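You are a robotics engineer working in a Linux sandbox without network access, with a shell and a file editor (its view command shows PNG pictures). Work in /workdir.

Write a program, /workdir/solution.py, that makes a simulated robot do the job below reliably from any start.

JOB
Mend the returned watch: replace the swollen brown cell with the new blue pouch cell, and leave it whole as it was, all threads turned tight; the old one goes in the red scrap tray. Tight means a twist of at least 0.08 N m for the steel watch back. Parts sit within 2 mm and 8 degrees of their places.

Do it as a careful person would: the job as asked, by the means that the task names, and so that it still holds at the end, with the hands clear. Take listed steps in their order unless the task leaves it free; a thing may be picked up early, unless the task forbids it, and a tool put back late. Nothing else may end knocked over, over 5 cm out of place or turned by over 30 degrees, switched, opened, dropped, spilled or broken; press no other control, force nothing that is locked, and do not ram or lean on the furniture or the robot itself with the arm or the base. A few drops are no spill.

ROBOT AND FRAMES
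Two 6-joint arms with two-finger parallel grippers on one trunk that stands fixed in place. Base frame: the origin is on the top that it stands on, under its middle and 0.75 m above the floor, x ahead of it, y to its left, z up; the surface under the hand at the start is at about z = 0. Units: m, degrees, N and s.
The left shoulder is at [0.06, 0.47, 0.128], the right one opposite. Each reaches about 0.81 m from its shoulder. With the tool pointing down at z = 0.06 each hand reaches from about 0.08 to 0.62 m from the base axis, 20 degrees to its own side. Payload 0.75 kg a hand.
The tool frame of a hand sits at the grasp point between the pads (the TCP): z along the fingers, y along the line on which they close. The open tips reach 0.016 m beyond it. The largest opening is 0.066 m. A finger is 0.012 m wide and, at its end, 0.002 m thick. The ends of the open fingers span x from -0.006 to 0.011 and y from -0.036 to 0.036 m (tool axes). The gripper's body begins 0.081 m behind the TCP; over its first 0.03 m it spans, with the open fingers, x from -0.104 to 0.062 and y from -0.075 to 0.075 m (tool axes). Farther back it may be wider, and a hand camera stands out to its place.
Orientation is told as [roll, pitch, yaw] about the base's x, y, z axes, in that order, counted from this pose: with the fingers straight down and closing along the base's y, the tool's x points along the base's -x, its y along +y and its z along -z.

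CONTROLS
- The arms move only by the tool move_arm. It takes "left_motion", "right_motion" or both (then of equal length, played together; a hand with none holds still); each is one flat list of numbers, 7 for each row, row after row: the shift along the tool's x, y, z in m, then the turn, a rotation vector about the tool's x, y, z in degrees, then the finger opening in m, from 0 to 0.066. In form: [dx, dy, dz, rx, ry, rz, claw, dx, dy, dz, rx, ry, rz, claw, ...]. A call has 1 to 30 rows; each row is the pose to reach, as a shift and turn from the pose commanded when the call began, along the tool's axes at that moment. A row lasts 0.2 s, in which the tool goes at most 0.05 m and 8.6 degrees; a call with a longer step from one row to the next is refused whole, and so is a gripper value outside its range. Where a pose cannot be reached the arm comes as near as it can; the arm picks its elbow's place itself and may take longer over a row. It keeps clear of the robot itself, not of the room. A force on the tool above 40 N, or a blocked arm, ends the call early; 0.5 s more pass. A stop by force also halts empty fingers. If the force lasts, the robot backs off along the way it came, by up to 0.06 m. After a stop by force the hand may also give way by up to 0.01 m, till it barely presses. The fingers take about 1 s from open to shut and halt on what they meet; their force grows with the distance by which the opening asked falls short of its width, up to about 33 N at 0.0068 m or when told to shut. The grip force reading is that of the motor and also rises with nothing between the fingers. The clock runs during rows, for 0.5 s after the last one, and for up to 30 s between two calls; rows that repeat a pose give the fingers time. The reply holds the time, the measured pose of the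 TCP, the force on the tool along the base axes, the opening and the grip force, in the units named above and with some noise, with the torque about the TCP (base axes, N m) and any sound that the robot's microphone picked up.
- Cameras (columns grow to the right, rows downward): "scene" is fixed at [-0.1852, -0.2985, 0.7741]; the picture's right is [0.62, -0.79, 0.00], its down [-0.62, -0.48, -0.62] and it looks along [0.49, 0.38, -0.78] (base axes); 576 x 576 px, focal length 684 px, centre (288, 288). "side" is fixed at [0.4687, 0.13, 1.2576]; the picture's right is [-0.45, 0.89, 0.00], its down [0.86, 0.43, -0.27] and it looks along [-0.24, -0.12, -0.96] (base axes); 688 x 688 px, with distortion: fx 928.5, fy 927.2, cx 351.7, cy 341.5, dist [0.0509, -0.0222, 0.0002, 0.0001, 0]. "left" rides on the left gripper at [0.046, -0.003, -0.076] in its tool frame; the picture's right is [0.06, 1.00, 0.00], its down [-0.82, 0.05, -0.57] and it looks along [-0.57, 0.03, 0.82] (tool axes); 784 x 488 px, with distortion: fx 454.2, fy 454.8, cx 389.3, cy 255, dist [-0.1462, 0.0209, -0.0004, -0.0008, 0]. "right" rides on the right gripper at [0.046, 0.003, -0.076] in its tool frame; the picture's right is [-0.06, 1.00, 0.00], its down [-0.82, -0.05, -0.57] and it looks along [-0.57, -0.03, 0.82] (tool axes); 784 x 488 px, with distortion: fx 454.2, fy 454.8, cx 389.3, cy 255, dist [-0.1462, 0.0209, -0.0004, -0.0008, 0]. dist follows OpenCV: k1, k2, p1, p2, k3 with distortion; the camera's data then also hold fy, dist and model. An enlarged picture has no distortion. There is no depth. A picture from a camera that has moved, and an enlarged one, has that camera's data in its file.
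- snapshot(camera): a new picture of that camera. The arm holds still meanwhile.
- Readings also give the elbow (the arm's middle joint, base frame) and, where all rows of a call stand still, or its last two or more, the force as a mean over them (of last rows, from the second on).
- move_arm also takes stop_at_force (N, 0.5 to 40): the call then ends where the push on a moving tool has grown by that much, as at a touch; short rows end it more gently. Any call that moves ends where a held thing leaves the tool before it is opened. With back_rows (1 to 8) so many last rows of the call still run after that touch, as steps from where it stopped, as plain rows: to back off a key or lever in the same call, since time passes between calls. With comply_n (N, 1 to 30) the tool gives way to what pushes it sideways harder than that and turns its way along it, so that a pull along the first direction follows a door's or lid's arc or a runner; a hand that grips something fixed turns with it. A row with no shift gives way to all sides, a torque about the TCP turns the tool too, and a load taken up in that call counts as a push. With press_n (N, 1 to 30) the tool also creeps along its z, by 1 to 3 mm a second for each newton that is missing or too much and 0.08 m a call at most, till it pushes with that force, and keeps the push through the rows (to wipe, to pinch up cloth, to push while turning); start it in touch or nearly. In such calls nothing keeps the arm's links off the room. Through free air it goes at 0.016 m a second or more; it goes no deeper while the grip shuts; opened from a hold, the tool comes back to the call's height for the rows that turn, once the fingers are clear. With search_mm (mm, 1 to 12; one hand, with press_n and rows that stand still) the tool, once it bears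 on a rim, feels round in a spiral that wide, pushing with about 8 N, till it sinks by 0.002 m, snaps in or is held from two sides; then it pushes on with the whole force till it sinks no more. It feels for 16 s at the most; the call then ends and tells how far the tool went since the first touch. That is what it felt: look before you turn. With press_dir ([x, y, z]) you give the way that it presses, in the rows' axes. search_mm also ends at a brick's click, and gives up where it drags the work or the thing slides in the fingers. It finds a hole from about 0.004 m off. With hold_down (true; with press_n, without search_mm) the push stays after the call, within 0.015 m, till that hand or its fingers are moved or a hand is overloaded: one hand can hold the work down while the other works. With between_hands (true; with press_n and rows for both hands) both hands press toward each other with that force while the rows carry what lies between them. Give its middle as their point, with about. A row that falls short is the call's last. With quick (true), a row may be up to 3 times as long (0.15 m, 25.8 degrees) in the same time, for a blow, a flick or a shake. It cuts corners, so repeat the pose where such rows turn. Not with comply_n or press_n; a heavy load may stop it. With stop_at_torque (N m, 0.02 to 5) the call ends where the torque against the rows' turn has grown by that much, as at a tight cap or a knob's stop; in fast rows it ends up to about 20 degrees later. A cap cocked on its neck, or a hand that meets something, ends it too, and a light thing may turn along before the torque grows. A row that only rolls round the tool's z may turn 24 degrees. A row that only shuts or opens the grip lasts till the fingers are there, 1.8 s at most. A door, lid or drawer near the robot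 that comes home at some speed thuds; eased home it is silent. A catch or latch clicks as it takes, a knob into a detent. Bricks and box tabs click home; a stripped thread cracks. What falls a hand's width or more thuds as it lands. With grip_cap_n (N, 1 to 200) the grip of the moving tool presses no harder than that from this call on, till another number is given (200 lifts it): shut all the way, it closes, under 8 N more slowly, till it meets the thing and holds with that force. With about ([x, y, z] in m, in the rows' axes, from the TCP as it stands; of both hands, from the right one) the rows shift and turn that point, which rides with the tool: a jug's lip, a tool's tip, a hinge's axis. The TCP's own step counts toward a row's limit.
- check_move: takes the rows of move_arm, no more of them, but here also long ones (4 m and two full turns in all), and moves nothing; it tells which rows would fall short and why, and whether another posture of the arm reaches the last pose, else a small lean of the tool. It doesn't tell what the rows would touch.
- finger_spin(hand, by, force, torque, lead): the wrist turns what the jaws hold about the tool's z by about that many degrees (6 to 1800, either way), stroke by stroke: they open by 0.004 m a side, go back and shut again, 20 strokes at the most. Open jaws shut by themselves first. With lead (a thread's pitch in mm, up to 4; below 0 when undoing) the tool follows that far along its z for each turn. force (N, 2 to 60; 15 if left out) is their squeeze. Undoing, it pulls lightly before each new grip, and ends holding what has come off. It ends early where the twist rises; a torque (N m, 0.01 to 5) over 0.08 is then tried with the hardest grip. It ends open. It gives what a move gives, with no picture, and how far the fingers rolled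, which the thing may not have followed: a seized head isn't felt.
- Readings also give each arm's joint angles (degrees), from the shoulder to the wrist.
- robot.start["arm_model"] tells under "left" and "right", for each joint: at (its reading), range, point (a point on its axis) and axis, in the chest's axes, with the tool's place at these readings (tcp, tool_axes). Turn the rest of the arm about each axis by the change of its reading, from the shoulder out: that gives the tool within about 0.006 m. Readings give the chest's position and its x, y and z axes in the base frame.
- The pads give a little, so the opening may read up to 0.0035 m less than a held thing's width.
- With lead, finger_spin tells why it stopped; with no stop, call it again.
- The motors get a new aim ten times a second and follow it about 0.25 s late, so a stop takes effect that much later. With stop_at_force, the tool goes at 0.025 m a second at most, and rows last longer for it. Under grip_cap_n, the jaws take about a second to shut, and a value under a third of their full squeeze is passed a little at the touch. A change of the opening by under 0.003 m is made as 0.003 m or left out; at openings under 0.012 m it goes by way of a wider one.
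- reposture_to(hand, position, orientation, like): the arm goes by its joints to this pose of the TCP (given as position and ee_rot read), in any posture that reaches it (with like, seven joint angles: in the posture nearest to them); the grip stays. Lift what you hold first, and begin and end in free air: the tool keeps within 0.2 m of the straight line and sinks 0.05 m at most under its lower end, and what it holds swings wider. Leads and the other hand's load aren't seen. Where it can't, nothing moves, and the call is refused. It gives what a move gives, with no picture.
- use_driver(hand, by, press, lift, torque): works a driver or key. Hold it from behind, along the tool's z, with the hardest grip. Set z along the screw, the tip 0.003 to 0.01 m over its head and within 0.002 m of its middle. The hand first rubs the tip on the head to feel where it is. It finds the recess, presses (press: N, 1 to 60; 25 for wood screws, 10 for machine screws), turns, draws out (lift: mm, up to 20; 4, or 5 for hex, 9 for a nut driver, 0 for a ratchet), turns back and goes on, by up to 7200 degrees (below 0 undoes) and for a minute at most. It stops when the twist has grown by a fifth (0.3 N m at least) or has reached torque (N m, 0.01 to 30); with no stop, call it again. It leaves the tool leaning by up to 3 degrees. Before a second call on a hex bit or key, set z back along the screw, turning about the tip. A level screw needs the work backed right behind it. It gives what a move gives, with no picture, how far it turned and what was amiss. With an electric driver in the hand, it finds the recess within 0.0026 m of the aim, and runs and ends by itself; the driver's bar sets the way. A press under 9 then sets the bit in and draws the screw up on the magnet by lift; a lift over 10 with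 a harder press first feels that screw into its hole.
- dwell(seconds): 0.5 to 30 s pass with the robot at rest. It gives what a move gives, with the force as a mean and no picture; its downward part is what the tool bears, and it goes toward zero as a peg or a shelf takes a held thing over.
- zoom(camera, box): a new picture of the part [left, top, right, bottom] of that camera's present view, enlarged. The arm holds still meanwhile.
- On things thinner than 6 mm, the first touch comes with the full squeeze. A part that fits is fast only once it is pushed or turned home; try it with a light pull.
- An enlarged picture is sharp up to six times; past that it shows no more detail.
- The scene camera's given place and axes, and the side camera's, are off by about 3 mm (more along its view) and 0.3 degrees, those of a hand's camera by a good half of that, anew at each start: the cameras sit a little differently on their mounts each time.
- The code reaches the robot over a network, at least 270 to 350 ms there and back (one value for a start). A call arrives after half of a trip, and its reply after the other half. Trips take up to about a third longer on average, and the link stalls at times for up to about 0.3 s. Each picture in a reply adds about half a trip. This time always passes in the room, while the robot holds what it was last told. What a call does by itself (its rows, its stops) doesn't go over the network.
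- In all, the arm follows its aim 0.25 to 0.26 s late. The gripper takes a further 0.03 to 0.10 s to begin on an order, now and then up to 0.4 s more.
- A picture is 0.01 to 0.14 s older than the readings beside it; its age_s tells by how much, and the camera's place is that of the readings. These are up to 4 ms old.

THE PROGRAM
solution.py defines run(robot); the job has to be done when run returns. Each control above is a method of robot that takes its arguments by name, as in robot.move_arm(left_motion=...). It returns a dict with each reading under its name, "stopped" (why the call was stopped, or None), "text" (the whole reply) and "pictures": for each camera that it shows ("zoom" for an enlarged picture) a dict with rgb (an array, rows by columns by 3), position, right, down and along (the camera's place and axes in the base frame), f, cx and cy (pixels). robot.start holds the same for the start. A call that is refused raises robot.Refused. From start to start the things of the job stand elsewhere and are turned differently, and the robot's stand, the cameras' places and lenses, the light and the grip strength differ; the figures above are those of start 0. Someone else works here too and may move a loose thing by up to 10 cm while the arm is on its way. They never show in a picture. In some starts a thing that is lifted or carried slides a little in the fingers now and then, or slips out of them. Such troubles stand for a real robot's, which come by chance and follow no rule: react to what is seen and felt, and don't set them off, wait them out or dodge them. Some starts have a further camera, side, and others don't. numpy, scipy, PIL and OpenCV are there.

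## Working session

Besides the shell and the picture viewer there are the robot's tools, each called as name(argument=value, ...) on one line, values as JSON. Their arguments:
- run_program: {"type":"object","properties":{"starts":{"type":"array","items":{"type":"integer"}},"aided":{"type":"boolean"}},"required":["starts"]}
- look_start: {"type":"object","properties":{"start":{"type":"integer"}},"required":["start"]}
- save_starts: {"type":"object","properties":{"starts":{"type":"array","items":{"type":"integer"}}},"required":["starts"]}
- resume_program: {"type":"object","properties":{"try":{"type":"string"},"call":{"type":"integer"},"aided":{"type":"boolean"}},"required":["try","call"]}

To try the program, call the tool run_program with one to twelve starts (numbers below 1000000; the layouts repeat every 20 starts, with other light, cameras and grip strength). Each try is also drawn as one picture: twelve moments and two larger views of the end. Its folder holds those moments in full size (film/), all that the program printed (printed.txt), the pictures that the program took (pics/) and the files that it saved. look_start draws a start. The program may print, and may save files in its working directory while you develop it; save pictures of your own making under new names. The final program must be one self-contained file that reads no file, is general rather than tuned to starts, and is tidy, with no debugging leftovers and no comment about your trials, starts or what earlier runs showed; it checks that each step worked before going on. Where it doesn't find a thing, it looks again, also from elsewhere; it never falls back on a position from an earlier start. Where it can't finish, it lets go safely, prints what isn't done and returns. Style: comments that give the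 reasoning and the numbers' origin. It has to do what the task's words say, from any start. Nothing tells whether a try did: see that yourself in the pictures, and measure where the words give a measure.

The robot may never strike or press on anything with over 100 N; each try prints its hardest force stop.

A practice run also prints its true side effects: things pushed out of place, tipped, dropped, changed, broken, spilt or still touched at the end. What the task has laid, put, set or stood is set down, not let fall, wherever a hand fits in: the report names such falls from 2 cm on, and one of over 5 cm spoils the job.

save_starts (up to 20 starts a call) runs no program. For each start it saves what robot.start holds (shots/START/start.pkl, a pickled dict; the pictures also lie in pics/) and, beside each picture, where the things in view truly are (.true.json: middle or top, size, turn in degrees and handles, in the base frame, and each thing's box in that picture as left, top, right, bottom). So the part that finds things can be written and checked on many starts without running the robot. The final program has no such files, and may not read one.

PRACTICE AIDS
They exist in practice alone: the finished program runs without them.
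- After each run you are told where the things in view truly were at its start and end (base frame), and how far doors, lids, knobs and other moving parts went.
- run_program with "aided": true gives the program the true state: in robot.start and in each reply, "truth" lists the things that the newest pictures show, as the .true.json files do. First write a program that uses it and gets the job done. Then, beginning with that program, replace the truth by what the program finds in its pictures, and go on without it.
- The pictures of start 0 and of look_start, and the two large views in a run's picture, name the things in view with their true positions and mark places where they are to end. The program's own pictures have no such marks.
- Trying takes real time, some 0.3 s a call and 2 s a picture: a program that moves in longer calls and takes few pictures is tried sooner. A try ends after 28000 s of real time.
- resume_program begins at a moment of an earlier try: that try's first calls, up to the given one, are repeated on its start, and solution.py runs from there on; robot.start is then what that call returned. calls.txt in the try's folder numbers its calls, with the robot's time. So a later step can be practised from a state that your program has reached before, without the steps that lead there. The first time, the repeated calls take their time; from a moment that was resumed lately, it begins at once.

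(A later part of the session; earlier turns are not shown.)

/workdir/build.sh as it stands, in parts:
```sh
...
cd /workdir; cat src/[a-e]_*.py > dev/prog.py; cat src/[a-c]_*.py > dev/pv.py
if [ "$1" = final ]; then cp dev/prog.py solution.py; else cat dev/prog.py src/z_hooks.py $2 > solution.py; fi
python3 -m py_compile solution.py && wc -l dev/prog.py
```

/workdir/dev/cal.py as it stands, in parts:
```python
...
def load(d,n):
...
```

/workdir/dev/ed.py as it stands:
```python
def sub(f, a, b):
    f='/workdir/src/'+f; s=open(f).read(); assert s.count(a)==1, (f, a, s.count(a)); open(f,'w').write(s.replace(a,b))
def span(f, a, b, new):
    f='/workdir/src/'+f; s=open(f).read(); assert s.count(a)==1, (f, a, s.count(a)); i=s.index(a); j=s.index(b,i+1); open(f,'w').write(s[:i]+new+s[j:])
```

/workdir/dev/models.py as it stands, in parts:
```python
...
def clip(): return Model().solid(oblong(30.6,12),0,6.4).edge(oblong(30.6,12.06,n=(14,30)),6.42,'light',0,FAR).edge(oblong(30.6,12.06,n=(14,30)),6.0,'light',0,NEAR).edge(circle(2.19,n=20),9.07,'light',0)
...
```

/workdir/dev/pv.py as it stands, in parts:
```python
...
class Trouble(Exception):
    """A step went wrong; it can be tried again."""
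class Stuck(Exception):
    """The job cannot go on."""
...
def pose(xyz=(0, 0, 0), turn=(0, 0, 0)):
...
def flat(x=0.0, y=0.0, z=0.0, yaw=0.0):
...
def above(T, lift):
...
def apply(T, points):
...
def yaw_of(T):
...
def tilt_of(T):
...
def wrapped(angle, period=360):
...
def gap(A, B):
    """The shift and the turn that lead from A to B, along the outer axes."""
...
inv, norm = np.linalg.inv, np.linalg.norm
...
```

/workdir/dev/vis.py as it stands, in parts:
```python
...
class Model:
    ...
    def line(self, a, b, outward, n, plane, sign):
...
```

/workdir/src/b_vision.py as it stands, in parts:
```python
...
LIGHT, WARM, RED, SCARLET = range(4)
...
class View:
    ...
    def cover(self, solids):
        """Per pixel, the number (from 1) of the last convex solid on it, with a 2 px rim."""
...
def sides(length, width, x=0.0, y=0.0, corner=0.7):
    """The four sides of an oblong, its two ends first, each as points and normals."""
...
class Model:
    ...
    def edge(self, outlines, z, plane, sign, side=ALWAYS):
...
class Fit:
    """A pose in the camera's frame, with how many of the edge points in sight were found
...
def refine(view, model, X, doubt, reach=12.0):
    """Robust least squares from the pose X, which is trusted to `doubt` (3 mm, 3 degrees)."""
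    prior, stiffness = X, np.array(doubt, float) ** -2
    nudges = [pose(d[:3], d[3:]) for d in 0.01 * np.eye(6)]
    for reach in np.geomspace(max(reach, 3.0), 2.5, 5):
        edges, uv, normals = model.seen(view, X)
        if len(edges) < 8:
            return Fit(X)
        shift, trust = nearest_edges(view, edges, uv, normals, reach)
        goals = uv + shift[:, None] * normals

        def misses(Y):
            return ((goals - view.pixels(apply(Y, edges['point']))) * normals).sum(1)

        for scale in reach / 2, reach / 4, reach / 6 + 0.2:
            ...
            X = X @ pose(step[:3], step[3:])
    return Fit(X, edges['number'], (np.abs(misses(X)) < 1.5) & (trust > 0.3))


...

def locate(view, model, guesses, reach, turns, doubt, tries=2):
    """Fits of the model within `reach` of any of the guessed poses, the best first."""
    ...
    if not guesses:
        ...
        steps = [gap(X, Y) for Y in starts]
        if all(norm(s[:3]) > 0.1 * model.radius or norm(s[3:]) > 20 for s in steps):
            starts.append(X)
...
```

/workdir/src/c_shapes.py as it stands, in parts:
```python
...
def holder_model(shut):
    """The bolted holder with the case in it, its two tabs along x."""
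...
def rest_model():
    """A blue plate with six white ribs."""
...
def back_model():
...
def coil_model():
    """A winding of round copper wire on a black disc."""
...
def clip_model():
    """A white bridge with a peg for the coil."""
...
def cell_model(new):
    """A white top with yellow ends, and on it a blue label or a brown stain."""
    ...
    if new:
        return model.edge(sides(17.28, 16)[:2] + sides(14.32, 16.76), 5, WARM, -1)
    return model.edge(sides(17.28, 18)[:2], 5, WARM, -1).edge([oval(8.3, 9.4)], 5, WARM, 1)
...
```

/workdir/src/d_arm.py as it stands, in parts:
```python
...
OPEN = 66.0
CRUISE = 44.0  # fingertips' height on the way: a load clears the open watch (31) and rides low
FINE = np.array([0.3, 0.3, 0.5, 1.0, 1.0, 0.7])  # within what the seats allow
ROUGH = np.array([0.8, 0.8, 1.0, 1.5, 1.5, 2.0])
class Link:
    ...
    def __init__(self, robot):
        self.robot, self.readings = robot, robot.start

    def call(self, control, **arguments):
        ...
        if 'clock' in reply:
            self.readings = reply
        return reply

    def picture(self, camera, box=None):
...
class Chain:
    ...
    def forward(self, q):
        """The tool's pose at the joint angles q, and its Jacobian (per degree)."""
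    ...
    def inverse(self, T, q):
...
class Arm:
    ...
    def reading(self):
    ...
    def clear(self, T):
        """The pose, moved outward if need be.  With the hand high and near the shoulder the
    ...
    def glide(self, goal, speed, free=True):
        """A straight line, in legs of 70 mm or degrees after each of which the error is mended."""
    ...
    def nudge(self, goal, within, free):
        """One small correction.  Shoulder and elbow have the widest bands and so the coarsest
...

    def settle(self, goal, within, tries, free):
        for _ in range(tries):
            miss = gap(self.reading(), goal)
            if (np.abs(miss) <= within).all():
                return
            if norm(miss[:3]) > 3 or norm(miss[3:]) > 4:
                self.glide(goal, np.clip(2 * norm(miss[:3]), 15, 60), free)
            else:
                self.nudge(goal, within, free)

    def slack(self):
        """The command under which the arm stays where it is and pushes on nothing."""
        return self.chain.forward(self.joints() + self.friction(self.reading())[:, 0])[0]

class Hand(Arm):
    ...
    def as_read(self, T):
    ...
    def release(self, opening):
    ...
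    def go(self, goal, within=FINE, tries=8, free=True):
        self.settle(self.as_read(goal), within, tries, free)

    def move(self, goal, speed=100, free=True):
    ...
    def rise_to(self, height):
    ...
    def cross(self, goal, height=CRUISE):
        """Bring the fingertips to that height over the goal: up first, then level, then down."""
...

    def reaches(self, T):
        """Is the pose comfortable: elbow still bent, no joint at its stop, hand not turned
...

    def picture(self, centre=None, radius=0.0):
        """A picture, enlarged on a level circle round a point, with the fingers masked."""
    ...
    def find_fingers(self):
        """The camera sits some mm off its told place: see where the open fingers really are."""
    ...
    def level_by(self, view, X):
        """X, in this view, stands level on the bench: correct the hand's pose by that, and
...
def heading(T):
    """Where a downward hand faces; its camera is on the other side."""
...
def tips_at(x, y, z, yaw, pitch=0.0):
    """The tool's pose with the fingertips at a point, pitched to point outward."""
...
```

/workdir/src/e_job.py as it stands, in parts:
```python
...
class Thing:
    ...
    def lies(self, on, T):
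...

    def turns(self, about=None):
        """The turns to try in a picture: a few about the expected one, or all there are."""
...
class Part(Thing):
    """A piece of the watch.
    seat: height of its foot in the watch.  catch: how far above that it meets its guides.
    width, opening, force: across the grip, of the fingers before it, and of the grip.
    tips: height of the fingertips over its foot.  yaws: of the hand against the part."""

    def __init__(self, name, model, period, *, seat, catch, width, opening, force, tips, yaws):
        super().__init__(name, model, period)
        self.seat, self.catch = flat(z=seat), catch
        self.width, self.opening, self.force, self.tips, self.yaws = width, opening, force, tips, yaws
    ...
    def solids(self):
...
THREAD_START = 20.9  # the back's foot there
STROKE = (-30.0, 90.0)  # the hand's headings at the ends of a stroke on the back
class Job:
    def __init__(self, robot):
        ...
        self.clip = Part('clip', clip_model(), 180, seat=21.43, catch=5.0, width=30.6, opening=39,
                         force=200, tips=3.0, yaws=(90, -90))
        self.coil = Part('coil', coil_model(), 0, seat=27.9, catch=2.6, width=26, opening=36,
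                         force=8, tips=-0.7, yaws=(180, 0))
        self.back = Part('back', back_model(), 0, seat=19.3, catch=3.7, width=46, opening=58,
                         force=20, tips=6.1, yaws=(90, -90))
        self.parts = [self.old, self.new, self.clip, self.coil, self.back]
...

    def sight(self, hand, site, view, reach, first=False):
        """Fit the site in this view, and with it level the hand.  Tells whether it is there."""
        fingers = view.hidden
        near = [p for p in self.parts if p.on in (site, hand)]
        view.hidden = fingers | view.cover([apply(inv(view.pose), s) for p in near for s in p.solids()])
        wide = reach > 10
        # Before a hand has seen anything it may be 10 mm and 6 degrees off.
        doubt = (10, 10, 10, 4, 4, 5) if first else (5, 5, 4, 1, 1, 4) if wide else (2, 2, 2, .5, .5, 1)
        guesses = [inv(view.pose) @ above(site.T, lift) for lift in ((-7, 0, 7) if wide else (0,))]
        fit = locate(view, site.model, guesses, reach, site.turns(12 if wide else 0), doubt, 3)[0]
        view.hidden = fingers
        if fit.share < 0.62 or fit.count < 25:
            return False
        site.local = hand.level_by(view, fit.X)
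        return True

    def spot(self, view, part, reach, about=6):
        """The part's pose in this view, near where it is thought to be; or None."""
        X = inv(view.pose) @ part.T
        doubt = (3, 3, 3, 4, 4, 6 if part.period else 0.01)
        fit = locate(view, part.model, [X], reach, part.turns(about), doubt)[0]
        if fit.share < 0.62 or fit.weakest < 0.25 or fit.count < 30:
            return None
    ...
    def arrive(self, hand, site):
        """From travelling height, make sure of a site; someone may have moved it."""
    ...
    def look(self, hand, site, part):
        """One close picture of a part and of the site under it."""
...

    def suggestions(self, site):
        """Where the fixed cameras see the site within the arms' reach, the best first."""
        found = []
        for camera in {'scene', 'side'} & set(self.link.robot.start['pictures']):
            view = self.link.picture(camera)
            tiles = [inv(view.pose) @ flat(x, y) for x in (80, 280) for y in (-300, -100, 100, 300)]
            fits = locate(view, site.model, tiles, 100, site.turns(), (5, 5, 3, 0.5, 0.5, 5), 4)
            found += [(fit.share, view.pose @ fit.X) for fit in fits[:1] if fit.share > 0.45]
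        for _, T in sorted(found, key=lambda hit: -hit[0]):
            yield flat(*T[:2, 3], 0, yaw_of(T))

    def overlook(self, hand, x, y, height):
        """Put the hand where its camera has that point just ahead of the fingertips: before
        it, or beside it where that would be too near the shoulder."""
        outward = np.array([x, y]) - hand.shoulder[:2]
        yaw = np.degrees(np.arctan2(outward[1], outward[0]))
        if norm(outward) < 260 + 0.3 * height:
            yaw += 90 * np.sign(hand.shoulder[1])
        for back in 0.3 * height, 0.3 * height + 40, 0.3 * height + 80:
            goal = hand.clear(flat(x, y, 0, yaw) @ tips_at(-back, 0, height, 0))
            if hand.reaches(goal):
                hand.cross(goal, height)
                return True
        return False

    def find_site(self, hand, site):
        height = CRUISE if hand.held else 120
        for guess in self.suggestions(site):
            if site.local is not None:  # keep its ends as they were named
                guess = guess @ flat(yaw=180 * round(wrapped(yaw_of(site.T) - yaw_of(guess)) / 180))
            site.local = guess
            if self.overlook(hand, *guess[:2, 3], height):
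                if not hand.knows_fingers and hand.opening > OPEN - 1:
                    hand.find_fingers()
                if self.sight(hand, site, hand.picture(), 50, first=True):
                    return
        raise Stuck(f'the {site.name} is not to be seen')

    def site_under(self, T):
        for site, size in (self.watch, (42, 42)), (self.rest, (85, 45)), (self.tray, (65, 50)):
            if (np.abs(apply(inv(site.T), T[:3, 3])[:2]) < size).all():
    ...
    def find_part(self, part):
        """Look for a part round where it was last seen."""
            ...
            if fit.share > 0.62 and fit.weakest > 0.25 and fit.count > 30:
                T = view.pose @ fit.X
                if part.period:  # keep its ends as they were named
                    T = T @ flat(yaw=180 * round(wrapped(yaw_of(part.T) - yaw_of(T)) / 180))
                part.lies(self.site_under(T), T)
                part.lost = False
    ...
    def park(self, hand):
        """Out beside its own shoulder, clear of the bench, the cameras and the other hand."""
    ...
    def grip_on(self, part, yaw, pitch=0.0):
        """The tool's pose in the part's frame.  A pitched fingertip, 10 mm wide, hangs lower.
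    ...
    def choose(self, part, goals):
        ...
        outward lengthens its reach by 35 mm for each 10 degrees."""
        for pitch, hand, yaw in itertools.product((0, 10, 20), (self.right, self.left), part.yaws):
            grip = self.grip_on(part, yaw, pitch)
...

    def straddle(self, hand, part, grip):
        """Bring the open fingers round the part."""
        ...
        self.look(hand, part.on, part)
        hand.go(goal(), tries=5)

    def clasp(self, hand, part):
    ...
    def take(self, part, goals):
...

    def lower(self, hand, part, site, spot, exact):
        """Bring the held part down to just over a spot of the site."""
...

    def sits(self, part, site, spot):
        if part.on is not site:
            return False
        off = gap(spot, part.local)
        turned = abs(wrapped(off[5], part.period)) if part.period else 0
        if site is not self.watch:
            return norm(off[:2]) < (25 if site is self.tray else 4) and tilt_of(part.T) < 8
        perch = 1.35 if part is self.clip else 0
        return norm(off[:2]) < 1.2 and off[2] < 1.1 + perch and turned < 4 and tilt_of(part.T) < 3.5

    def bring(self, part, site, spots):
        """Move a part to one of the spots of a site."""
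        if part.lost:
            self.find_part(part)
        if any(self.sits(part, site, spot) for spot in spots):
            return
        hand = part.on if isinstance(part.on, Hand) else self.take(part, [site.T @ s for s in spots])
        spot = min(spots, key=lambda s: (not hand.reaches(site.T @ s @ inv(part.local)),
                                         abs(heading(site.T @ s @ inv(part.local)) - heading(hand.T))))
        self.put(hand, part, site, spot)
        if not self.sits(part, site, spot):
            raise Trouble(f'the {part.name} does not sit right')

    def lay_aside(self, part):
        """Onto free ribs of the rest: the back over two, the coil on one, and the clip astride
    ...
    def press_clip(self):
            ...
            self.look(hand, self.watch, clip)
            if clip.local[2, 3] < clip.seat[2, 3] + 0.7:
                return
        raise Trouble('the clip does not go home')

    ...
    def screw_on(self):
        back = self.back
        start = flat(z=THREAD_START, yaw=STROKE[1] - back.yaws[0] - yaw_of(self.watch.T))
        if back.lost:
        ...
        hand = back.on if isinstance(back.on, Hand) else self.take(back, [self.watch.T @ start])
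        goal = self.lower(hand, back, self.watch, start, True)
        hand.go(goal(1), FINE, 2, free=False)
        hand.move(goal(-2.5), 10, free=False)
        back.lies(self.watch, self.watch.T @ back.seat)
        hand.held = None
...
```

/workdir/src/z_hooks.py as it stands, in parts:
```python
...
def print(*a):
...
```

View /workdir/v/a.png

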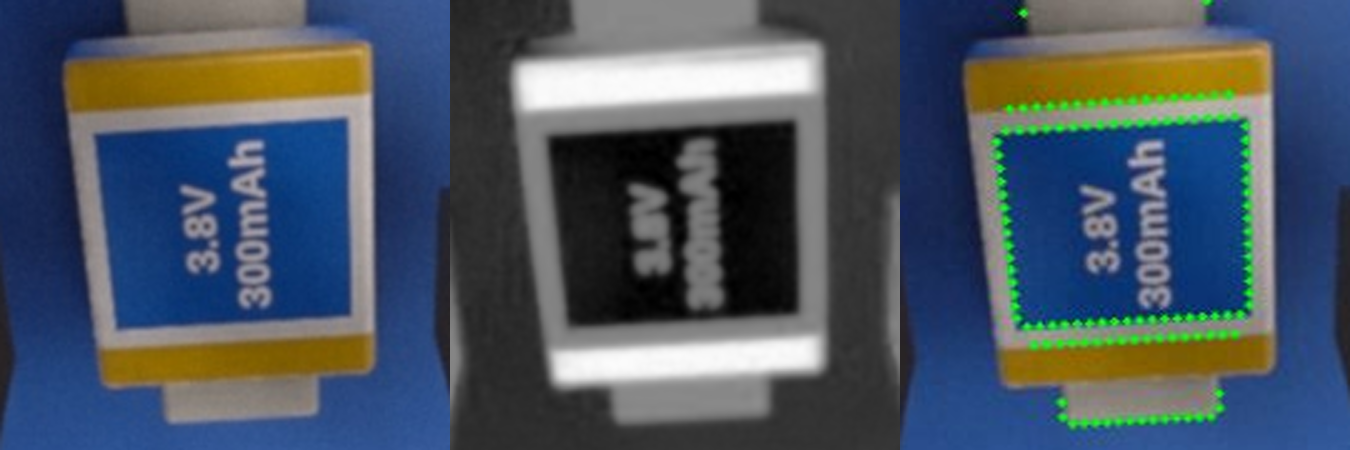

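```bash
cd /workdir && cp -r src hist/src_027 && python3 - <<'E'
import sys; sys.path.insert(0,'dev')
from ed import *
f='b_vision.py'
sub(f,"    return Fit(X, edges['number'], (np.abs(misses(X)) < 1.5) & (trust > 0.3))",
"""    near = max(1.5, 0.45 * view.focal[0] / X[2, 3])  # px; blur shifts colour edges by 0.3 mm
    return Fit(X, edges['number'], (np.abs(misses(X)) < near) & (trust > 0.3))""")
sub(f,"if all(norm(s[:3]) > 0.1 * model.radius or","if all(norm(s[:3]) > 3 * grain / scale or")
sub(f,"tries=2):","tries=4):")
sub('c_shapes.py',"model.edge(sides(17.28, 16)[:2] + sides(14.32, 16.76), 5, WARM, -1)","model.edge(sides(17.6, 16)[:2] + sides(14.24, 16.7), 5, WARM, -1)")
f='d_arm.py'
sub(f,"        self.robot, self.readings = robot, robot.start\n","        self.robot, self.readings, self.heard = robot, robot.start, []\n")
sub(f,"""            self.readings = reply
""","""            self.readings = reply
        self.heard += [line for line in reply['text'].splitlines() if line.startswith('heard')]
""")
span(f,"    def settle(","    def slack(",'''    def settle(self, goal, within, tries, free):
        """Tells whether it came near enough: `within`, or after so many tries thrice that."""
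        for tried in range(tries + 4):
            miss = gap(self.reading(), goal)
            if (np.abs(miss) <= within * (1 if tried < tries else 3)).all():
                return True
            if norm(miss[:3]) > 3 or norm(miss[3:]) > 4:
                self.glide(goal, np.clip(2 * norm(miss[:3]), 15, 60), free)
            else:
                self.nudge(goal, within, free)
        return False

''')
sub(f,"        self.settle(self.as_read(goal)","        return self.settle(self.as_read(goal)")
span(f,"    def reaches(","    def picture(self, centre",'''    def bearing(self, T):
        return np.degrees(np.arctan2(*(T[:2, 3] - self.shoulder[:2])[::-1]))

    def strain(self, T):
        """How far the wrist is rolled at this pose.  It is endless where the elbow would be
        nearly straight, a joint near its stop, or the hand turned back toward the mast."""
        mirror = -np.sign(self.shoulder[1])  # the left arm counts its turns the other way
        own, bearing = mirror * heading(T), mirror * self.bearing(T)
        q = self.chain.inverse(T, np.array([bearing, 10, 80, 0, 90, wrapped(bearing - own)]))
        inside = (q > self.chain.limits[:, 0] + 5).all() and (q < self.chain.limits[:, 1] - 5).all()
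        met = norm(gap(self.chain.forward(q)[0], T)) < 1
        return abs(q[5]) if -100 <= own <= 150 and inside and met and q[2] > 48 else np.inf

''')
f='e_job.py'
span(f,"    def sight(","    def spot(",'''    def sight(self, hand, site, view, reach, first=False):
        """Fit the site in this view, and with it level the hand.  Tells whether it is there."""
        fingers = view.hidden
        near = [p for p in self.parts if p.on in (site, hand)]
        view.hidden = fingers | view.cover([apply(inv(view.pose), s) for p in near for s in p.solids()])
        X = inv(view.pose) @ site.T
        fits = []
        if not first:
            fits += locate(view, site.model, [X], min(reach, 10), [0], (3, 3, 3, 0.6, 0.6, 1.5))
        if first or reach > 10 and fits[0].share < 0.8:
            # Before a hand has seen anything it may be 10 mm and 6 degrees off.
            doubt = (10, 10, 10, 4, 4, 5) if first else (5, 5, 4, 1, 1, 4)
            guesses = [X @ flat(z=lift) for lift in (-7, 0, 7)]
            fits += locate(view, site.model, guesses, reach, site.turns(18), doubt, 8)
        view.hidden = fingers
        fit = max(fits, key=lambda fit: fit.merit)
        if fit.share < 0.65 or fit.count < 25:
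            return False
        site.local = hand.level_by(view, fit.X)
        return True

''')
span(f,"    def suggestions(","    def site_under(",'''    def suggestions(self, site):
        """Where the fixed cameras see the site within the arms' reach, the best first."""
        found = []
        for camera in {'scene', 'side'} & set(self.link.robot.start['pictures']):
            view = self.link.picture(camera)
            tiles = [inv(view.pose) @ flat(x, y) for x in (80, 280) for y in (-300, -100, 100, 300)]
            fit = locate(view, site.model, tiles, 100, site.turns(), (5, 5, 3, 0.5, 0.5, 5))[0]
            found += [(fit.share, view.pose @ fit.X)] * (fit.share > 0.45)
        for _, T in sorted(found, key=lambda hit: -hit[0]):
            yield flat(*T[:2, 3], 0, yaw_of(T))

    def overlook(self, hand, x, y, height):
        """Put the hand where its camera has that point just ahead of the fingertips: before
        it, or beside it where that would be too near the shoulder."""
        yaw = hand.bearing(flat(x, y))
        if norm((x, y) - hand.shoulder[:2]) < 260 + 0.3 * height:
            yaw += 90 * np.sign(hand.shoulder[1])
        for back in 0.3 * height, 0.3 * height + 40, 0.3 * height + 80:
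            goal = hand.clear(flat(x, y, 0, yaw) @ tips_at(-back, 0, height, 0))
            if hand.strain(goal) < np.inf:
                hand.cross(goal, height)
                return True
        return False

    def guesses(self, hand, site):
        """Where to try for a site: where it was, where the fixed cameras see it, the same with
        the arm out of their way, and where the hand sees it along the middle of the bench."""
        if site.local is not None:
            yield site.T
        yield from self.suggestions(site)
        if hand.held:
            hand.cross(tips_at(*self.watch.T[:2, 3], 0, heading(hand.T)))
        else:
            self.park(hand)
        yield from self.suggestions(site)
        for y in np.sign(hand.shoulder[1]) * np.array([250, 120, -10]):
            if self.overlook(hand, 160, y, CRUISE if hand.held else 200):
                view = hand.picture()
                tiles = [inv(view.pose) @ flat(x, y) for x in (70, 250)]
                fit = locate(view, site.model, tiles, 100, site.turns(), (10, 10, 10, 4, 4, 5), 8)[0]
                if fit.share > 0.45:
                    T = view.pose @ fit.X
                    yield flat(*T[:2, 3], 0, yaw_of(T))

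    def find_site(self, hand, site):
        for guess in self.guesses(hand, site):
            site.local = guess if site.local is None else site.named_alike(guess)
            if self.overlook(hand, *guess[:2, 3], CRUISE if hand.held else 120):
                if not hand.knows_fingers and hand.opening > OPEN - 1:
                    hand.find_fingers()
                if self.sight(hand, site, hand.picture(), 50, first=True):
                    return
        raise Stuck(f'the {site.name} is not to be seen')

''')
sub(f,"    def turns(self, about=None):",'''    def named_alike(self, T):
        """A new pose of it, with its ends named as near as can be to how they were."""
        return T @ flat(yaw=180 * round(wrapped(yaw_of(self.T) - yaw_of(T)) / 180))

    def turns(self, about=None):''')
sub(f,"""                T = view.pose @ fit.X
                if part.period:  # keep its ends as they were named
                    T = T @ flat(yaw=180 * round(wrapped(yaw_of(part.T) - yaw_of(T)) / 180))
""","""                T = part.named_alike(view.pose @ fit.X)
""")
span(f,"        for pitch, hand, yaw in itertools","    def straddle(",'''        for pitch, hand in itertools.product((0, 10, 20), (self.right, self.left)):
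            grips = [self.grip_on(part, yaw, pitch) for yaw in part.yaws]
            strains = [hand.strain(part.T @ grip) + min(hand.strain(goal @ grip) for goal in goals)
                       for grip in grips]
            if min(strains) < np.inf:
                return hand, grips[np.argmin(strains)]
        raise Stuck(f'no hand reaches the {part.name} and its place')

''')
sub(f,"        hand.go(goal(), tries=5)\n","""        if not hand.go(goal(), tries=5, free=False):
            raise Trouble(f'the fingers do not get round the {part.name}')
""")
span(f,"    def lower(","    def sits(",'''    def lower(self, hand, part, site, spot):
        """Bring the held part down onto a spot of the site.  In the watch it is lined up just
        over its guides, and a picture must show it between them; else it goes up again."""
        def goal(lift):
            return above(site.T @ spot, lift) @ inv(part.local)

        hand.cross(goal(0))
        self.arrive(hand, site)
        if site is self.tray:  # its rim is out of sight from inside it, so feel for its floor
            hand.move(goal(8), 40)
            return hand.move(goal(-3), 15, free=False)
        hand.go(goal(part.catch + 6), ROUGH, 3)
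        self.look(hand, site, part)
        if site is not self.watch:
            return hand.go(goal(0.2), ROUGH, 3, free=False)
        for _ in range(4):
            for _ in range(3):
                hand.go(goal(part.catch + 1.2))
                self.look(hand, site, part)
                if (np.abs(gap(hand.T, goal(part.catch + 1.2))) < 1.5 * FINE * (1, 1, 2, 1, 1, 1)).all():
                    break
            hand.go(goal(part.perch + 0.2), tries=3, free=False)
            self.look(hand, site, part)
            if self.sits(part, site, spot):
                return
            hand.move(above(hand.T, part.catch + 2), 15, free=False)
        raise Trouble(f'the {part.name} does not go in')

    def put(self, hand, part, site, spot):
        self.lower(hand, part, site, spot)
        part.lies(site, part.T)
        hand.release(part.opening)
        hand.move(above(hand.T, 10), 20)
        if site is self.tray:
            hand.rise_to(CRUISE)
        self.look(hand, site, part)

''')
span(f,"    def sits(","    def lay_aside(",'''    def sits(self, part, site, spot):
        T = inv(site.T) @ part.T
        off = gap(spot, T)
        if site is self.tray:  # anywhere on its floor
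            return (np.abs(T[:2, 3]) < (55, 40)).all() and off[2] < 12
        if site is self.rest:
            return norm(off[:2]) < 4 and tilt_of(T) < 8
        turned = abs(wrapped(off[5], part.period)) if part.period else 0
        return norm(off[:2]) < 1.2 and off[2] < 1.2 + part.perch and turned < 4 and tilt_of(T) < 4

    def bring(self, part, site, spots):
        """Move a part to one of the spots of a site."""
        if part.lost:
            self.find_part(part)
        if part.on is site and any(self.sits(part, site, spot) for spot in spots):
            return
        hand = part.on if isinstance(part.on, Hand) else self.take(part, [site.T @ s for s in spots])
        spot = min(spots, key=lambda spot: hand.strain(site.T @ spot @ inv(part.local)))
        self.put(hand, part, site, spot)
        if not self.sits(part, site, spot):
            raise Trouble(f'the {part.name} does not sit right')

''')
sub(f,"force, tips, yaws):","force, tips, yaws, perch=0.0):")
sub(f,"self.seat, self.catch = flat(z=seat), catch","self.seat, self.catch, self.perch = flat(z=seat), catch, perch")
sub(f,"    seat: height of its foot in the watch.  catch: how far above that it meets its guides.\n","    seat: height of its foot in the watch.  catch: how far above that it meets its guides.\n    perch: how far above it the part stays till it is pressed or screwed home.\n")
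sub(f,"force=200, tips=3.0, yaws=(90, -90))","force=200, tips=3.0, yaws=(90, -90), perch=1.35)")
sub(f,"seat=19.3, catch=3.7, width=46, opening=58,\n                         force=20, tips=6.1, yaws=(90, -90))","seat=19.3, catch=5.3, width=46, opening=58,\n                         force=20, tips=6.1, yaws=(90, -90), perch=2.4)")
sub(f,"start = flat(z=THREAD_START, yaw=STROKE[1] - back.yaws[0] - yaw_of(self.watch.T))","start = back.seat @ flat(yaw=STROKE[1] - back.yaws[0] - yaw_of(self.watch.T))")
sub(f,"""        goal = self.lower(hand, back, self.watch, start, True)
        hand.go(goal(1), FINE, 2, free=False)
        hand.move(goal(-2.5), 10, free=False)
""","""        self.lower(hand, back, self.watch, start)
        hand.move(above(self.watch.T @ start, -1) @ inv(back.local), 10, free=False)
""")
sub(f,"""            if clip.local[2, 3] < clip.seat[2, 3] + 0.7:
                return
""","""            # It snaps as it takes.  Unheard, only the hardest push is trusted.
            snapped = self.link.heard and 'snap' in self.link.heard[-1]
            if clip.local[2, 3] < clip.seat[2, 3] + 0.8 and (snapped or depth == 28):
                return
""")
f='z_hooks.py'
sub(f,"doubt, tries=2):","doubt, tries=4):")
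E
./build.sh; grep -n "reaches" src/e_job.py; cd dev; cat > q2.py <<'E'
from cal import *
for d,n,site in ('027_start204',37,'parts rest'),('027_start219',37,'parts rest'),('027_start211',63,'watch'):
    v=load('runs/'+d,n); th=v.p['things']; M={'coil':coil_model(),'clip':clip_model(),'back':back_model(),'new cell':cell_model(True)}
    v.hidden=v.hidden|v.cover([apply(inv(v.pose)@th[k],s) for k,m in M.items() for s in m.solids])
    X=inv(v.pose)@th[site]; f=locate(v,rest_model() if site!='watch' else holder_model(False),[X],10,[0],(3,3,3,.6,.6,1.5))[0]; print(f.share,f.count,gap(np.eye(4),inv(X)@f.X))
E
python3 q2.py
```

```text
1318 dev/prog.py
274:        raise Stuck(f'no hand reaches the {part.name} and its place')
0.5396825396825397 68 [ 2.22 -8.82  1.4   0.03 -0.05 -0.03]
0.5192307692307693 54 [ -1.   -11.83   0.21  -0.    -0.06  -0.24]
0.8846153846153846 115 [-0.03  0.02  0.37  0.04  0.38 -0.08]
```

```bash
cd /workdir && cat build.sh && wc -l src/* && cat src/a_geom.py src/b_vision.py
```

```text
#!/bin/bash
# ./build.sh [dev|final] [extra hook file]
cd /workdir; cat src/[a-e]_*.py > dev/prog.py; cat src/[a-c]_*.py > dev/pv.py
if [ "$1" = final ]; then cp dev/prog.py solution.py; else cat dev/prog.py src/z_hooks.py $2 > solution.py; fi
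python3 -m py_compile solution.py && wc -l dev/prog.py
   87 src/a_geom.py
  251 src/b_vision.py
   87 src/c_shapes.py
  343 src/d_arm.py
  550 src/e_job.py
   19 src/x_id.py
   68 src/z_hooks.py
 1405 total
"""Replace the cell of a watch that lies face down in a bolted holder.

The watch is a stack: board, cell, clip, coil, screw back.  It is taken apart onto the
parts rest, the old cell goes to the tray, and it is built up again round the new cell.

The arms' readings are off by millimetres and degrees, the seats leave half a millimetre.
So every grasp and every landing is steered by the hand's camera: edge models of the part
and of what it stands on are fitted to one picture, which gives their relative pose free
of the arm's errors, and only the last few millimetres are left to the readings.

Units are mm, degrees and N; a pose is a 4 x 4 matrix.
"""
import itertools

import cv2
import numpy as np
from scipy.ndimage import gaussian_filter1d, maximum_filter
from scipy.spatial.transform import Rotation


class Trouble(Exception):
    """A step went wrong; it can be tried again."""


class Stuck(Exception):
    """The job cannot go on."""


# ---------------------------------------------------------------- poses

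def pose(xyz=(0, 0, 0), turn=(0, 0, 0)):
    T = np.eye(4)
    T[:3, :3] = Rotation.from_rotvec(turn, degrees=True).as_matrix()
    T[:3, 3] = xyz
    return T


def flat(x=0.0, y=0.0, z=0.0, yaw=0.0):
    return pose((x, y, z), (0, 0, yaw))


def above(T, lift):
    return flat(z=lift) @ T


def apply(T, points):
    return np.asarray(points, float) @ T[:3, :3].T + T[:3, 3]


def turn_of(T):
    return Rotation.from_matrix(T[:3, :3]).as_rotvec(degrees=True)


def yaw_of(T):
    return np.degrees(np.arctan2(T[1, 0], T[0, 0]))


def tilt_of(T):
    return np.degrees(np.arccos(np.clip(T[2, 2], -1, 1)))


def wrapped(angle, period=360):
    return (angle + period / 2) % period - period / 2


def gap(A, B):
    """The shift and the turn that lead from A to B, along the outer axes."""
    return np.r_[B[:3, 3] - A[:3, 3], turn_of(B @ inv(A))]


def between(A, B, share):
    step = share * gap(A, B)
    T = pose(turn=step[3:]) @ A
    T[:3, 3] = A[:3, 3] + step[:3]
    return T


def levelling(T):
    """The smallest turn that stands T's z axis upright."""
    axis = np.cross(T[:3, 2], (0, 0, 1))
    return pose(turn=tilt_of(T) * axis / (norm(axis) + 1e-12))


inv, norm = np.linalg.inv, np.linalg.norm
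DOWN = pose(turn=(0, 180, 0))  # the tool's axes with the fingers straight down


# ---------------------------------------------------------------- fitting edge models

# An edge is sought in brightness or in a colour ratio, which shadows hardly change.
LIGHT, WARM, RED, SCARLET = range(4)
# A side wall has its top's colour, so the outline seen is the far top edge and the near foot.
ALWAYS, FAR, NEAR = 0, 1, -1


class View:
    """A picture with its lens.  Points are given in the camera's own frame."""

    def __init__(self, rgb, focal, centre, dist=(0, 0, 0, 0)):
        self.rgb, self.focal, self.centre, self.dist = rgb, np.array(focal), np.array(centre), dist
        self.size = np.array(rgb.shape[1::-1])
        self.hidden = np.zeros(rgb.shape[:2], np.uint8)
        self.pose = np.eye(4)
        r, g, b = cv2.split(cv2.GaussianBlur(rgb.astype(np.float32), (0, 0), 0.7))
        total = r + g + b + 30  # the 30 keeps the ratios quiet where it is black
        red = 4 * (r - g) / total
        self.planes = total / 3, 4 * (r - b) / total, red, np.minimum(red, 1.1)  # all reds alike

    @classmethod
    def of(cls, picture):
        # The robot counts pixels from their corner, OpenCV from their middle.
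        view = cls(picture['rgb'], (picture['f'], picture.get('fy', picture['f'])),
                   (picture['cx'] - 0.5, picture['cy'] - 0.5), picture.get('dist', (0, 0, 0, 0)))
        axes = np.c_[picture['right'], picture['down'], picture['along']]
        view.pose = pose(1e3 * np.array(picture['position']),
                         Rotation.from_matrix(axes).as_rotvec(degrees=True))
        return view

    def pixels(self, points):
        xy = points[..., :2] / np.maximum(points[..., 2:], 5.0)
        x, y = xy[..., 0], xy[..., 1]
        k1, k2, p1, p2 = self.dist[:4]
        r2 = np.minimum(x * x + y * y, 3.0)  # far outside the picture the polynomial runs wild
        gain = 1 + k1 * r2 + k2 * r2 * r2
        bent = np.stack([x * gain + 2 * p1 * x * y + p2 * (r2 + 2 * x * x),
                         y * gain + 2 * p2 * x * y + p1 * (r2 + 2 * y * y)], -1)
        return bent * self.focal + self.centre

    def cover(self, solids):
        """Per pixel, the number (from 1) of the last convex solid on it, with a 2 px rim."""
        mask = np.zeros_like(self.hidden)
        for number, corners in enumerate(solids, 1):
            uv = np.clip(self.pixels(corners), -2e4, 2e4).round().astype(np.int32)
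            cv2.fillConvexPoly(mask, cv2.convexHull(uv), number)
        return cv2.dilate(mask, np.ones((5, 5), np.uint8))

    def overhead(self, X, height, half, step):
        """The picture as the same camera would take it looking straight down on X's top, so
        that a shift along that top is a plain shift of pixels.  Its pose is in X's frame."""
        ticks = step * np.arange(-half, half + 1)
        x, y = np.meshgrid(ticks, -ticks)
        uv = self.pixels(apply(X, np.dstack([x, y, np.full_like(x, height)]))).astype(np.float32)
        blur = 0.35 * step * self.focal[0] / X[2, 3]
        rgb = cv2.remap(cv2.GaussianBlur(self.rgb, (0, 0), blur), uv, None, cv2.INTER_LINEAR)
        eye = inv(X)[:3, 3]
        view = View(rgb, [(eye[2] - height) / step] * 2, half + eye[:2] * (1, -1) / step)
        view.pose = pose(eye, (180, 0, 0))
        view.hidden = cv2.dilate(cv2.remap(self.hidden, uv, None, cv2.INTER_NEAREST, borderValue=1),
                                 np.ones((5, 5), np.uint8))
        return view


def oval(a, b=None, x=0.0, y=0.0):
    """Points round an ellipse, and their outward normals."""
    b = b or a
    count = int(np.clip(5 * a, 20, 110))
    angles = 2 * np.pi * (np.arange(count) + 0.5) / count
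    ring = np.c_[np.cos(angles), np.sin(angles)]
    normals = ring * (b, a)
    return ring * (a, b) + (x, y), normals / norm(normals, axis=1, keepdims=True)


def sides(length, width, x=0.0, y=0.0, corner=0.7):
    """The four sides of an oblong, its two ends first, each as points and normals."""
    found = []
    for across, along, axis in ((length, width, 0), (width, length, 1)):
        run = np.linspace(-1, 1, int(np.clip(along / 0.9, 4, 28))) * (along / 2 - corner)
        for normal in np.eye(2)[axis], -np.eye(2)[axis]:
            points = (x, y) + normal * across / 2 + np.outer(run, normal[::-1])
            found.append((points, np.tile(normal, (len(run), 1))))
    return found


class Model:
    """Edge points of a thing, and convex solids that hide the edges added before them."""

    EDGE = np.dtype([('point', float, 3), ('normal', float, 3), ('along', float, 3), ('plane', int),
                     ('sign', int), ('side', int), ('layer', int), ('number', int)])

    def __init__(self):
        self.edges, self.solids = np.zeros(0, self.EDGE), []

    def add(self, points, normals, along, plane, sign, side=ALWAYS):
        """sign: 1 if the plane's value is higher inside, -1 if lower, 0 if either may be."""
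        new = np.zeros(len(points), self.EDGE)
        values = points, normals, along, plane, sign, side, len(self.solids), len(self.edges)
        for name, value in zip(self.EDGE.names, values):
            new[name] = value
        self.edges = np.concatenate([self.edges, new])
        return self

    def edge(self, outlines, z, plane, sign, side=ALWAYS):
        for points, normals in outlines:
            normals = np.c_[normals, np.zeros(len(points))]
            self.add(np.c_[points, np.full(len(points), z)], normals,
                     np.cross((0, 0, 1), normals), plane, sign, side)
        return self

    def solid(self, outlines, foot, top):
        rim = np.vstack([points + 0.3 * normals for points, normals in outlines])
        self.solids.append(np.vstack([np.c_[rim, np.full(len(rim), z)] for z in (foot, top)]))
        return self

    def block(self, outlines, foot, top, plane, sign):
        self.solid(outlines, foot, top).edge(outlines, top, plane, sign, FAR)
        return self.edge(outlines, foot, plane, sign, NEAR)

    @property
    def radius(self):
        return norm(self.edges['point'][:, :2], axis=1).max()

    def seen(self, view, X, hidden=True):
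        """The edge points in sight at the pose X, their pixels and their normals there."""
        edges = self.edges
        facing = ((inv(X)[:3, 3] - edges['point']) * edges['normal']).sum(1)
        uv = view.pixels(apply(X, edges['point']))
        keep = (edges['side'] * facing <= 0) & (uv > 4).all(1) & (uv < view.size - 5).all(1)
        edges, uv = edges[keep], uv[keep]
        column, row = uv.round().astype(int).T
        keep = view.cover([apply(X, s) for s in self.solids])[row, column] <= edges['layer']
        if hidden:
            keep &= view.hidden[row, column] == 0
        edges, uv = edges[keep], uv[keep]
        along, outward = (view.pixels(apply(X, edges['point'] + 0.1 * edges[name])) - uv
                          for name in ('along', 'normal'))
        normals = along[:, ::-1] * (1, -1) / (norm(along, axis=1, keepdims=True) + 1e-9)
        return edges, uv, normals * np.sign((outward * normals).sum(1, keepdims=True))


def nearest_edges(view, edges, uv, normals, reach):
    """How far along each normal the picture has the edge (px), and the trust in it (0 to 1)."""
    steps = np.arange(-reach - 3, reach + 3.01, 0.5)
    slope = np.zeros((len(edges), len(steps)))
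    for plane in np.unique(edges['plane']):
        mine = edges['plane'] == plane
        across = normals[mine, None]
        lines = [uv[mine, None] + steps[:, None] * across + aside * across[..., ::-1] * (1, -1)
                 for aside in (-1.5, 0, 1.5)]
        profile = np.mean([cv2.remap(view.planes[plane], line.astype(np.float32), None,
                                     cv2.INTER_LINEAR, borderMode=cv2.BORDER_REPLICATE)
                           for line in lines], axis=0)
        slope[mine] = -2 * gaussian_filter1d(profile, 1.6, order=1, mode='nearest')
        if plane == LIGHT:  # as a share of the brightness there, so that the light doesn't count
            slope[mine] /= gaussian_filter1d(profile, 12, mode='nearest') + 10
    sign = edges['sign'][:, None]
    slope = np.where(sign == 0, np.abs(slope), np.maximum(sign * slope, 0))
    peaks = (slope == maximum_filter(slope, (1, 3))) & (np.abs(steps) <= reach + 0.5)
    merit = peaks * np.sqrt(slope) * np.exp(-0.5 * (steps / reach) ** 2)
    rows, best = np.arange(len(edges)), np.clip(merit.argmax(1), 1, len(steps) - 2)
    a, b, c = (slope[rows, best + k] for k in (-1, 0, 1))
    summit = 0.25 * np.clip((a - c) / np.minimum(a - 2 * b + c, -1e-9), -1, 1)
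    # The cameras' grain makes slopes of up to 0.015 a pixel; 0.055 is a sure edge.
    return steps[best] + summit, (merit[rows, best] > 0) * np.clip((b - 0.015) / 0.04, 0, 1)


class Fit:
    """A pose in the camera's frame, with how many of the edge points in sight were found
    (count), their share, and the share on the edge that was found worst (weakest)."""

    def __init__(self, X, numbers=(), found=()):
        self.X, self.count = X, int(np.sum(found))
        self.share = self.count / max(len(found), 1)
        groups = [found[numbers == n] for n in np.unique(numbers)]
        self.weakest = min((g.mean() for g in groups if len(g) >= 8), default=0.0)
        self.merit = self.count * self.share


def refine(view, model, X, doubt, reach=12.0):
    """Robust least squares from the pose X, which is trusted to `doubt` (3 mm, 3 degrees)."""
    prior, stiffness = X, np.array(doubt, float) ** -2
    nudges = [pose(d[:3], d[3:]) for d in 0.01 * np.eye(6)]
    for reach in np.geomspace(max(reach, 3.0), 2.5, 5):
        edges, uv, normals = model.seen(view, X)
        if len(edges) < 8:
            return Fit(X)
        shift, trust = nearest_edges(view, edges, uv, normals, reach)
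        goals = uv + shift[:, None] * normals

        def misses(Y):
            return ((goals - view.pixels(apply(Y, edges['point']))) * normals).sum(1)

        for scale in reach / 2, reach / 4, reach / 6 + 0.2:
            miss = misses(X)
            J = np.stack([(miss - misses(X @ nudge)) / 0.01 for nudge in nudges], 1)
            # Neighbouring points share their errors, so each counts as good to 2 px only.
            weight = trust / (1 + (miss / scale) ** 2) ** 2 / 4
            drift = gap(np.eye(4), inv(prior) @ X)
            step = np.linalg.solve(J.T @ (J * weight[:, None]) + np.diag(stiffness),
                                   J.T @ (weight * miss) - stiffness * drift)
            X = X @ pose(step[:3], step[3:])
    near = max(1.5, 0.45 * view.focal[0] / X[2, 3])  # px; blur shifts colour edges by 0.3 mm
    return Fit(X, edges['number'], (np.abs(misses(X)) < near) & (trust > 0.3))


def sweep(view, model, X, reach, turns, step):
    """Slide the model over its own plane within `reach` of X, at each of the turns, and score
    how well the picture's slopes line up with its edges.  Yields the best (score, pose)."""
    span = int(np.ceil(reach / step))
    half = span + int(1.3 * model.radius / step) + 8
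    top = view.overhead(X, model.edges['point'][:, 2].mean(), half, step)
    slopes = {}
    for plane in np.unique(model.edges['plane']):
        values = np.log(top.planes[plane]) if plane == LIGHT else top.planes[plane]
        slope = np.dstack([cv2.Sobel(values, cv2.CV_32F, *order) for order in ((1, 0), (0, 1))]) / 8
        slope *= (top.hidden == 0)[..., None] / (norm(slope, axis=2, keepdims=True) + 0.04)
        slopes[plane] = np.pad(slope, ((span, span), (span, span), (0, 0)))
    for turn in turns:
        edges, uv, normals = model.seen(top, inv(top.pose) @ flat(yaw=turn), hidden=False)
        some = slice(None, None, len(edges) // 160 + 1)
        total = np.zeros((2 * span + 1,) * 2, np.float32)
        for edge, (u, v), (nu, nv) in zip(edges[some], uv[some].round().astype(int), normals[some].tolist()):
            window = slopes[edge['plane']][v:v + 2 * span + 1, u:u + 2 * span + 1]
            fall = -nu * window[..., 0] - nv * window[..., 1]
            total += np.maximum(int(edge['sign']) * fall, 0) ** 2 if edge['sign'] else 0.7 * fall ** 2
        peaks = np.argwhere((total == maximum_filter(total, 9)) & (total > 0.7 * total.max()))
        for v, u in peaks:
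            yield total[v, u] / len(uv[some]), X @ flat((u - span) * step, (span - v) * step, 0, turn)


def locate(view, model, guesses, reach, turns, doubt, tries=4):
    """Fits of the model within `reach` of any of the guessed poses, the best first."""
    guesses = [X for X in guesses if X[2, 3] > 40 and inv(X)[2, 3] > 40]  # before the lens, face up
    if not guesses:
        return [Fit(np.eye(4))]
    scale = view.focal[0] / np.mean([X[2, 3] for X in guesses])
    grain = np.clip(scale * model.radius / 35, 1.2, 6)  # px a step: 70 steps across the thing
    scored = [hit for X in guesses for hit in sweep(view, model, X, reach, turns, grain / scale)]
    starts = []
    for _, X in sorted(scored, key=lambda hit: -hit[0]):
        steps = [gap(X, Y) for Y in starts]
        if all(norm(s[:3]) > 3 * grain / scale or norm(s[3:]) > 20 for s in steps):
            starts.append(X)
        if len(starts) == tries:
            break
    fits = [refine(view, model, X, doubt, 2.5 * grain) for X in starts]
    return sorted(fits, key=lambda fit: -fit.merit) or [Fit(guesses[0])]
```

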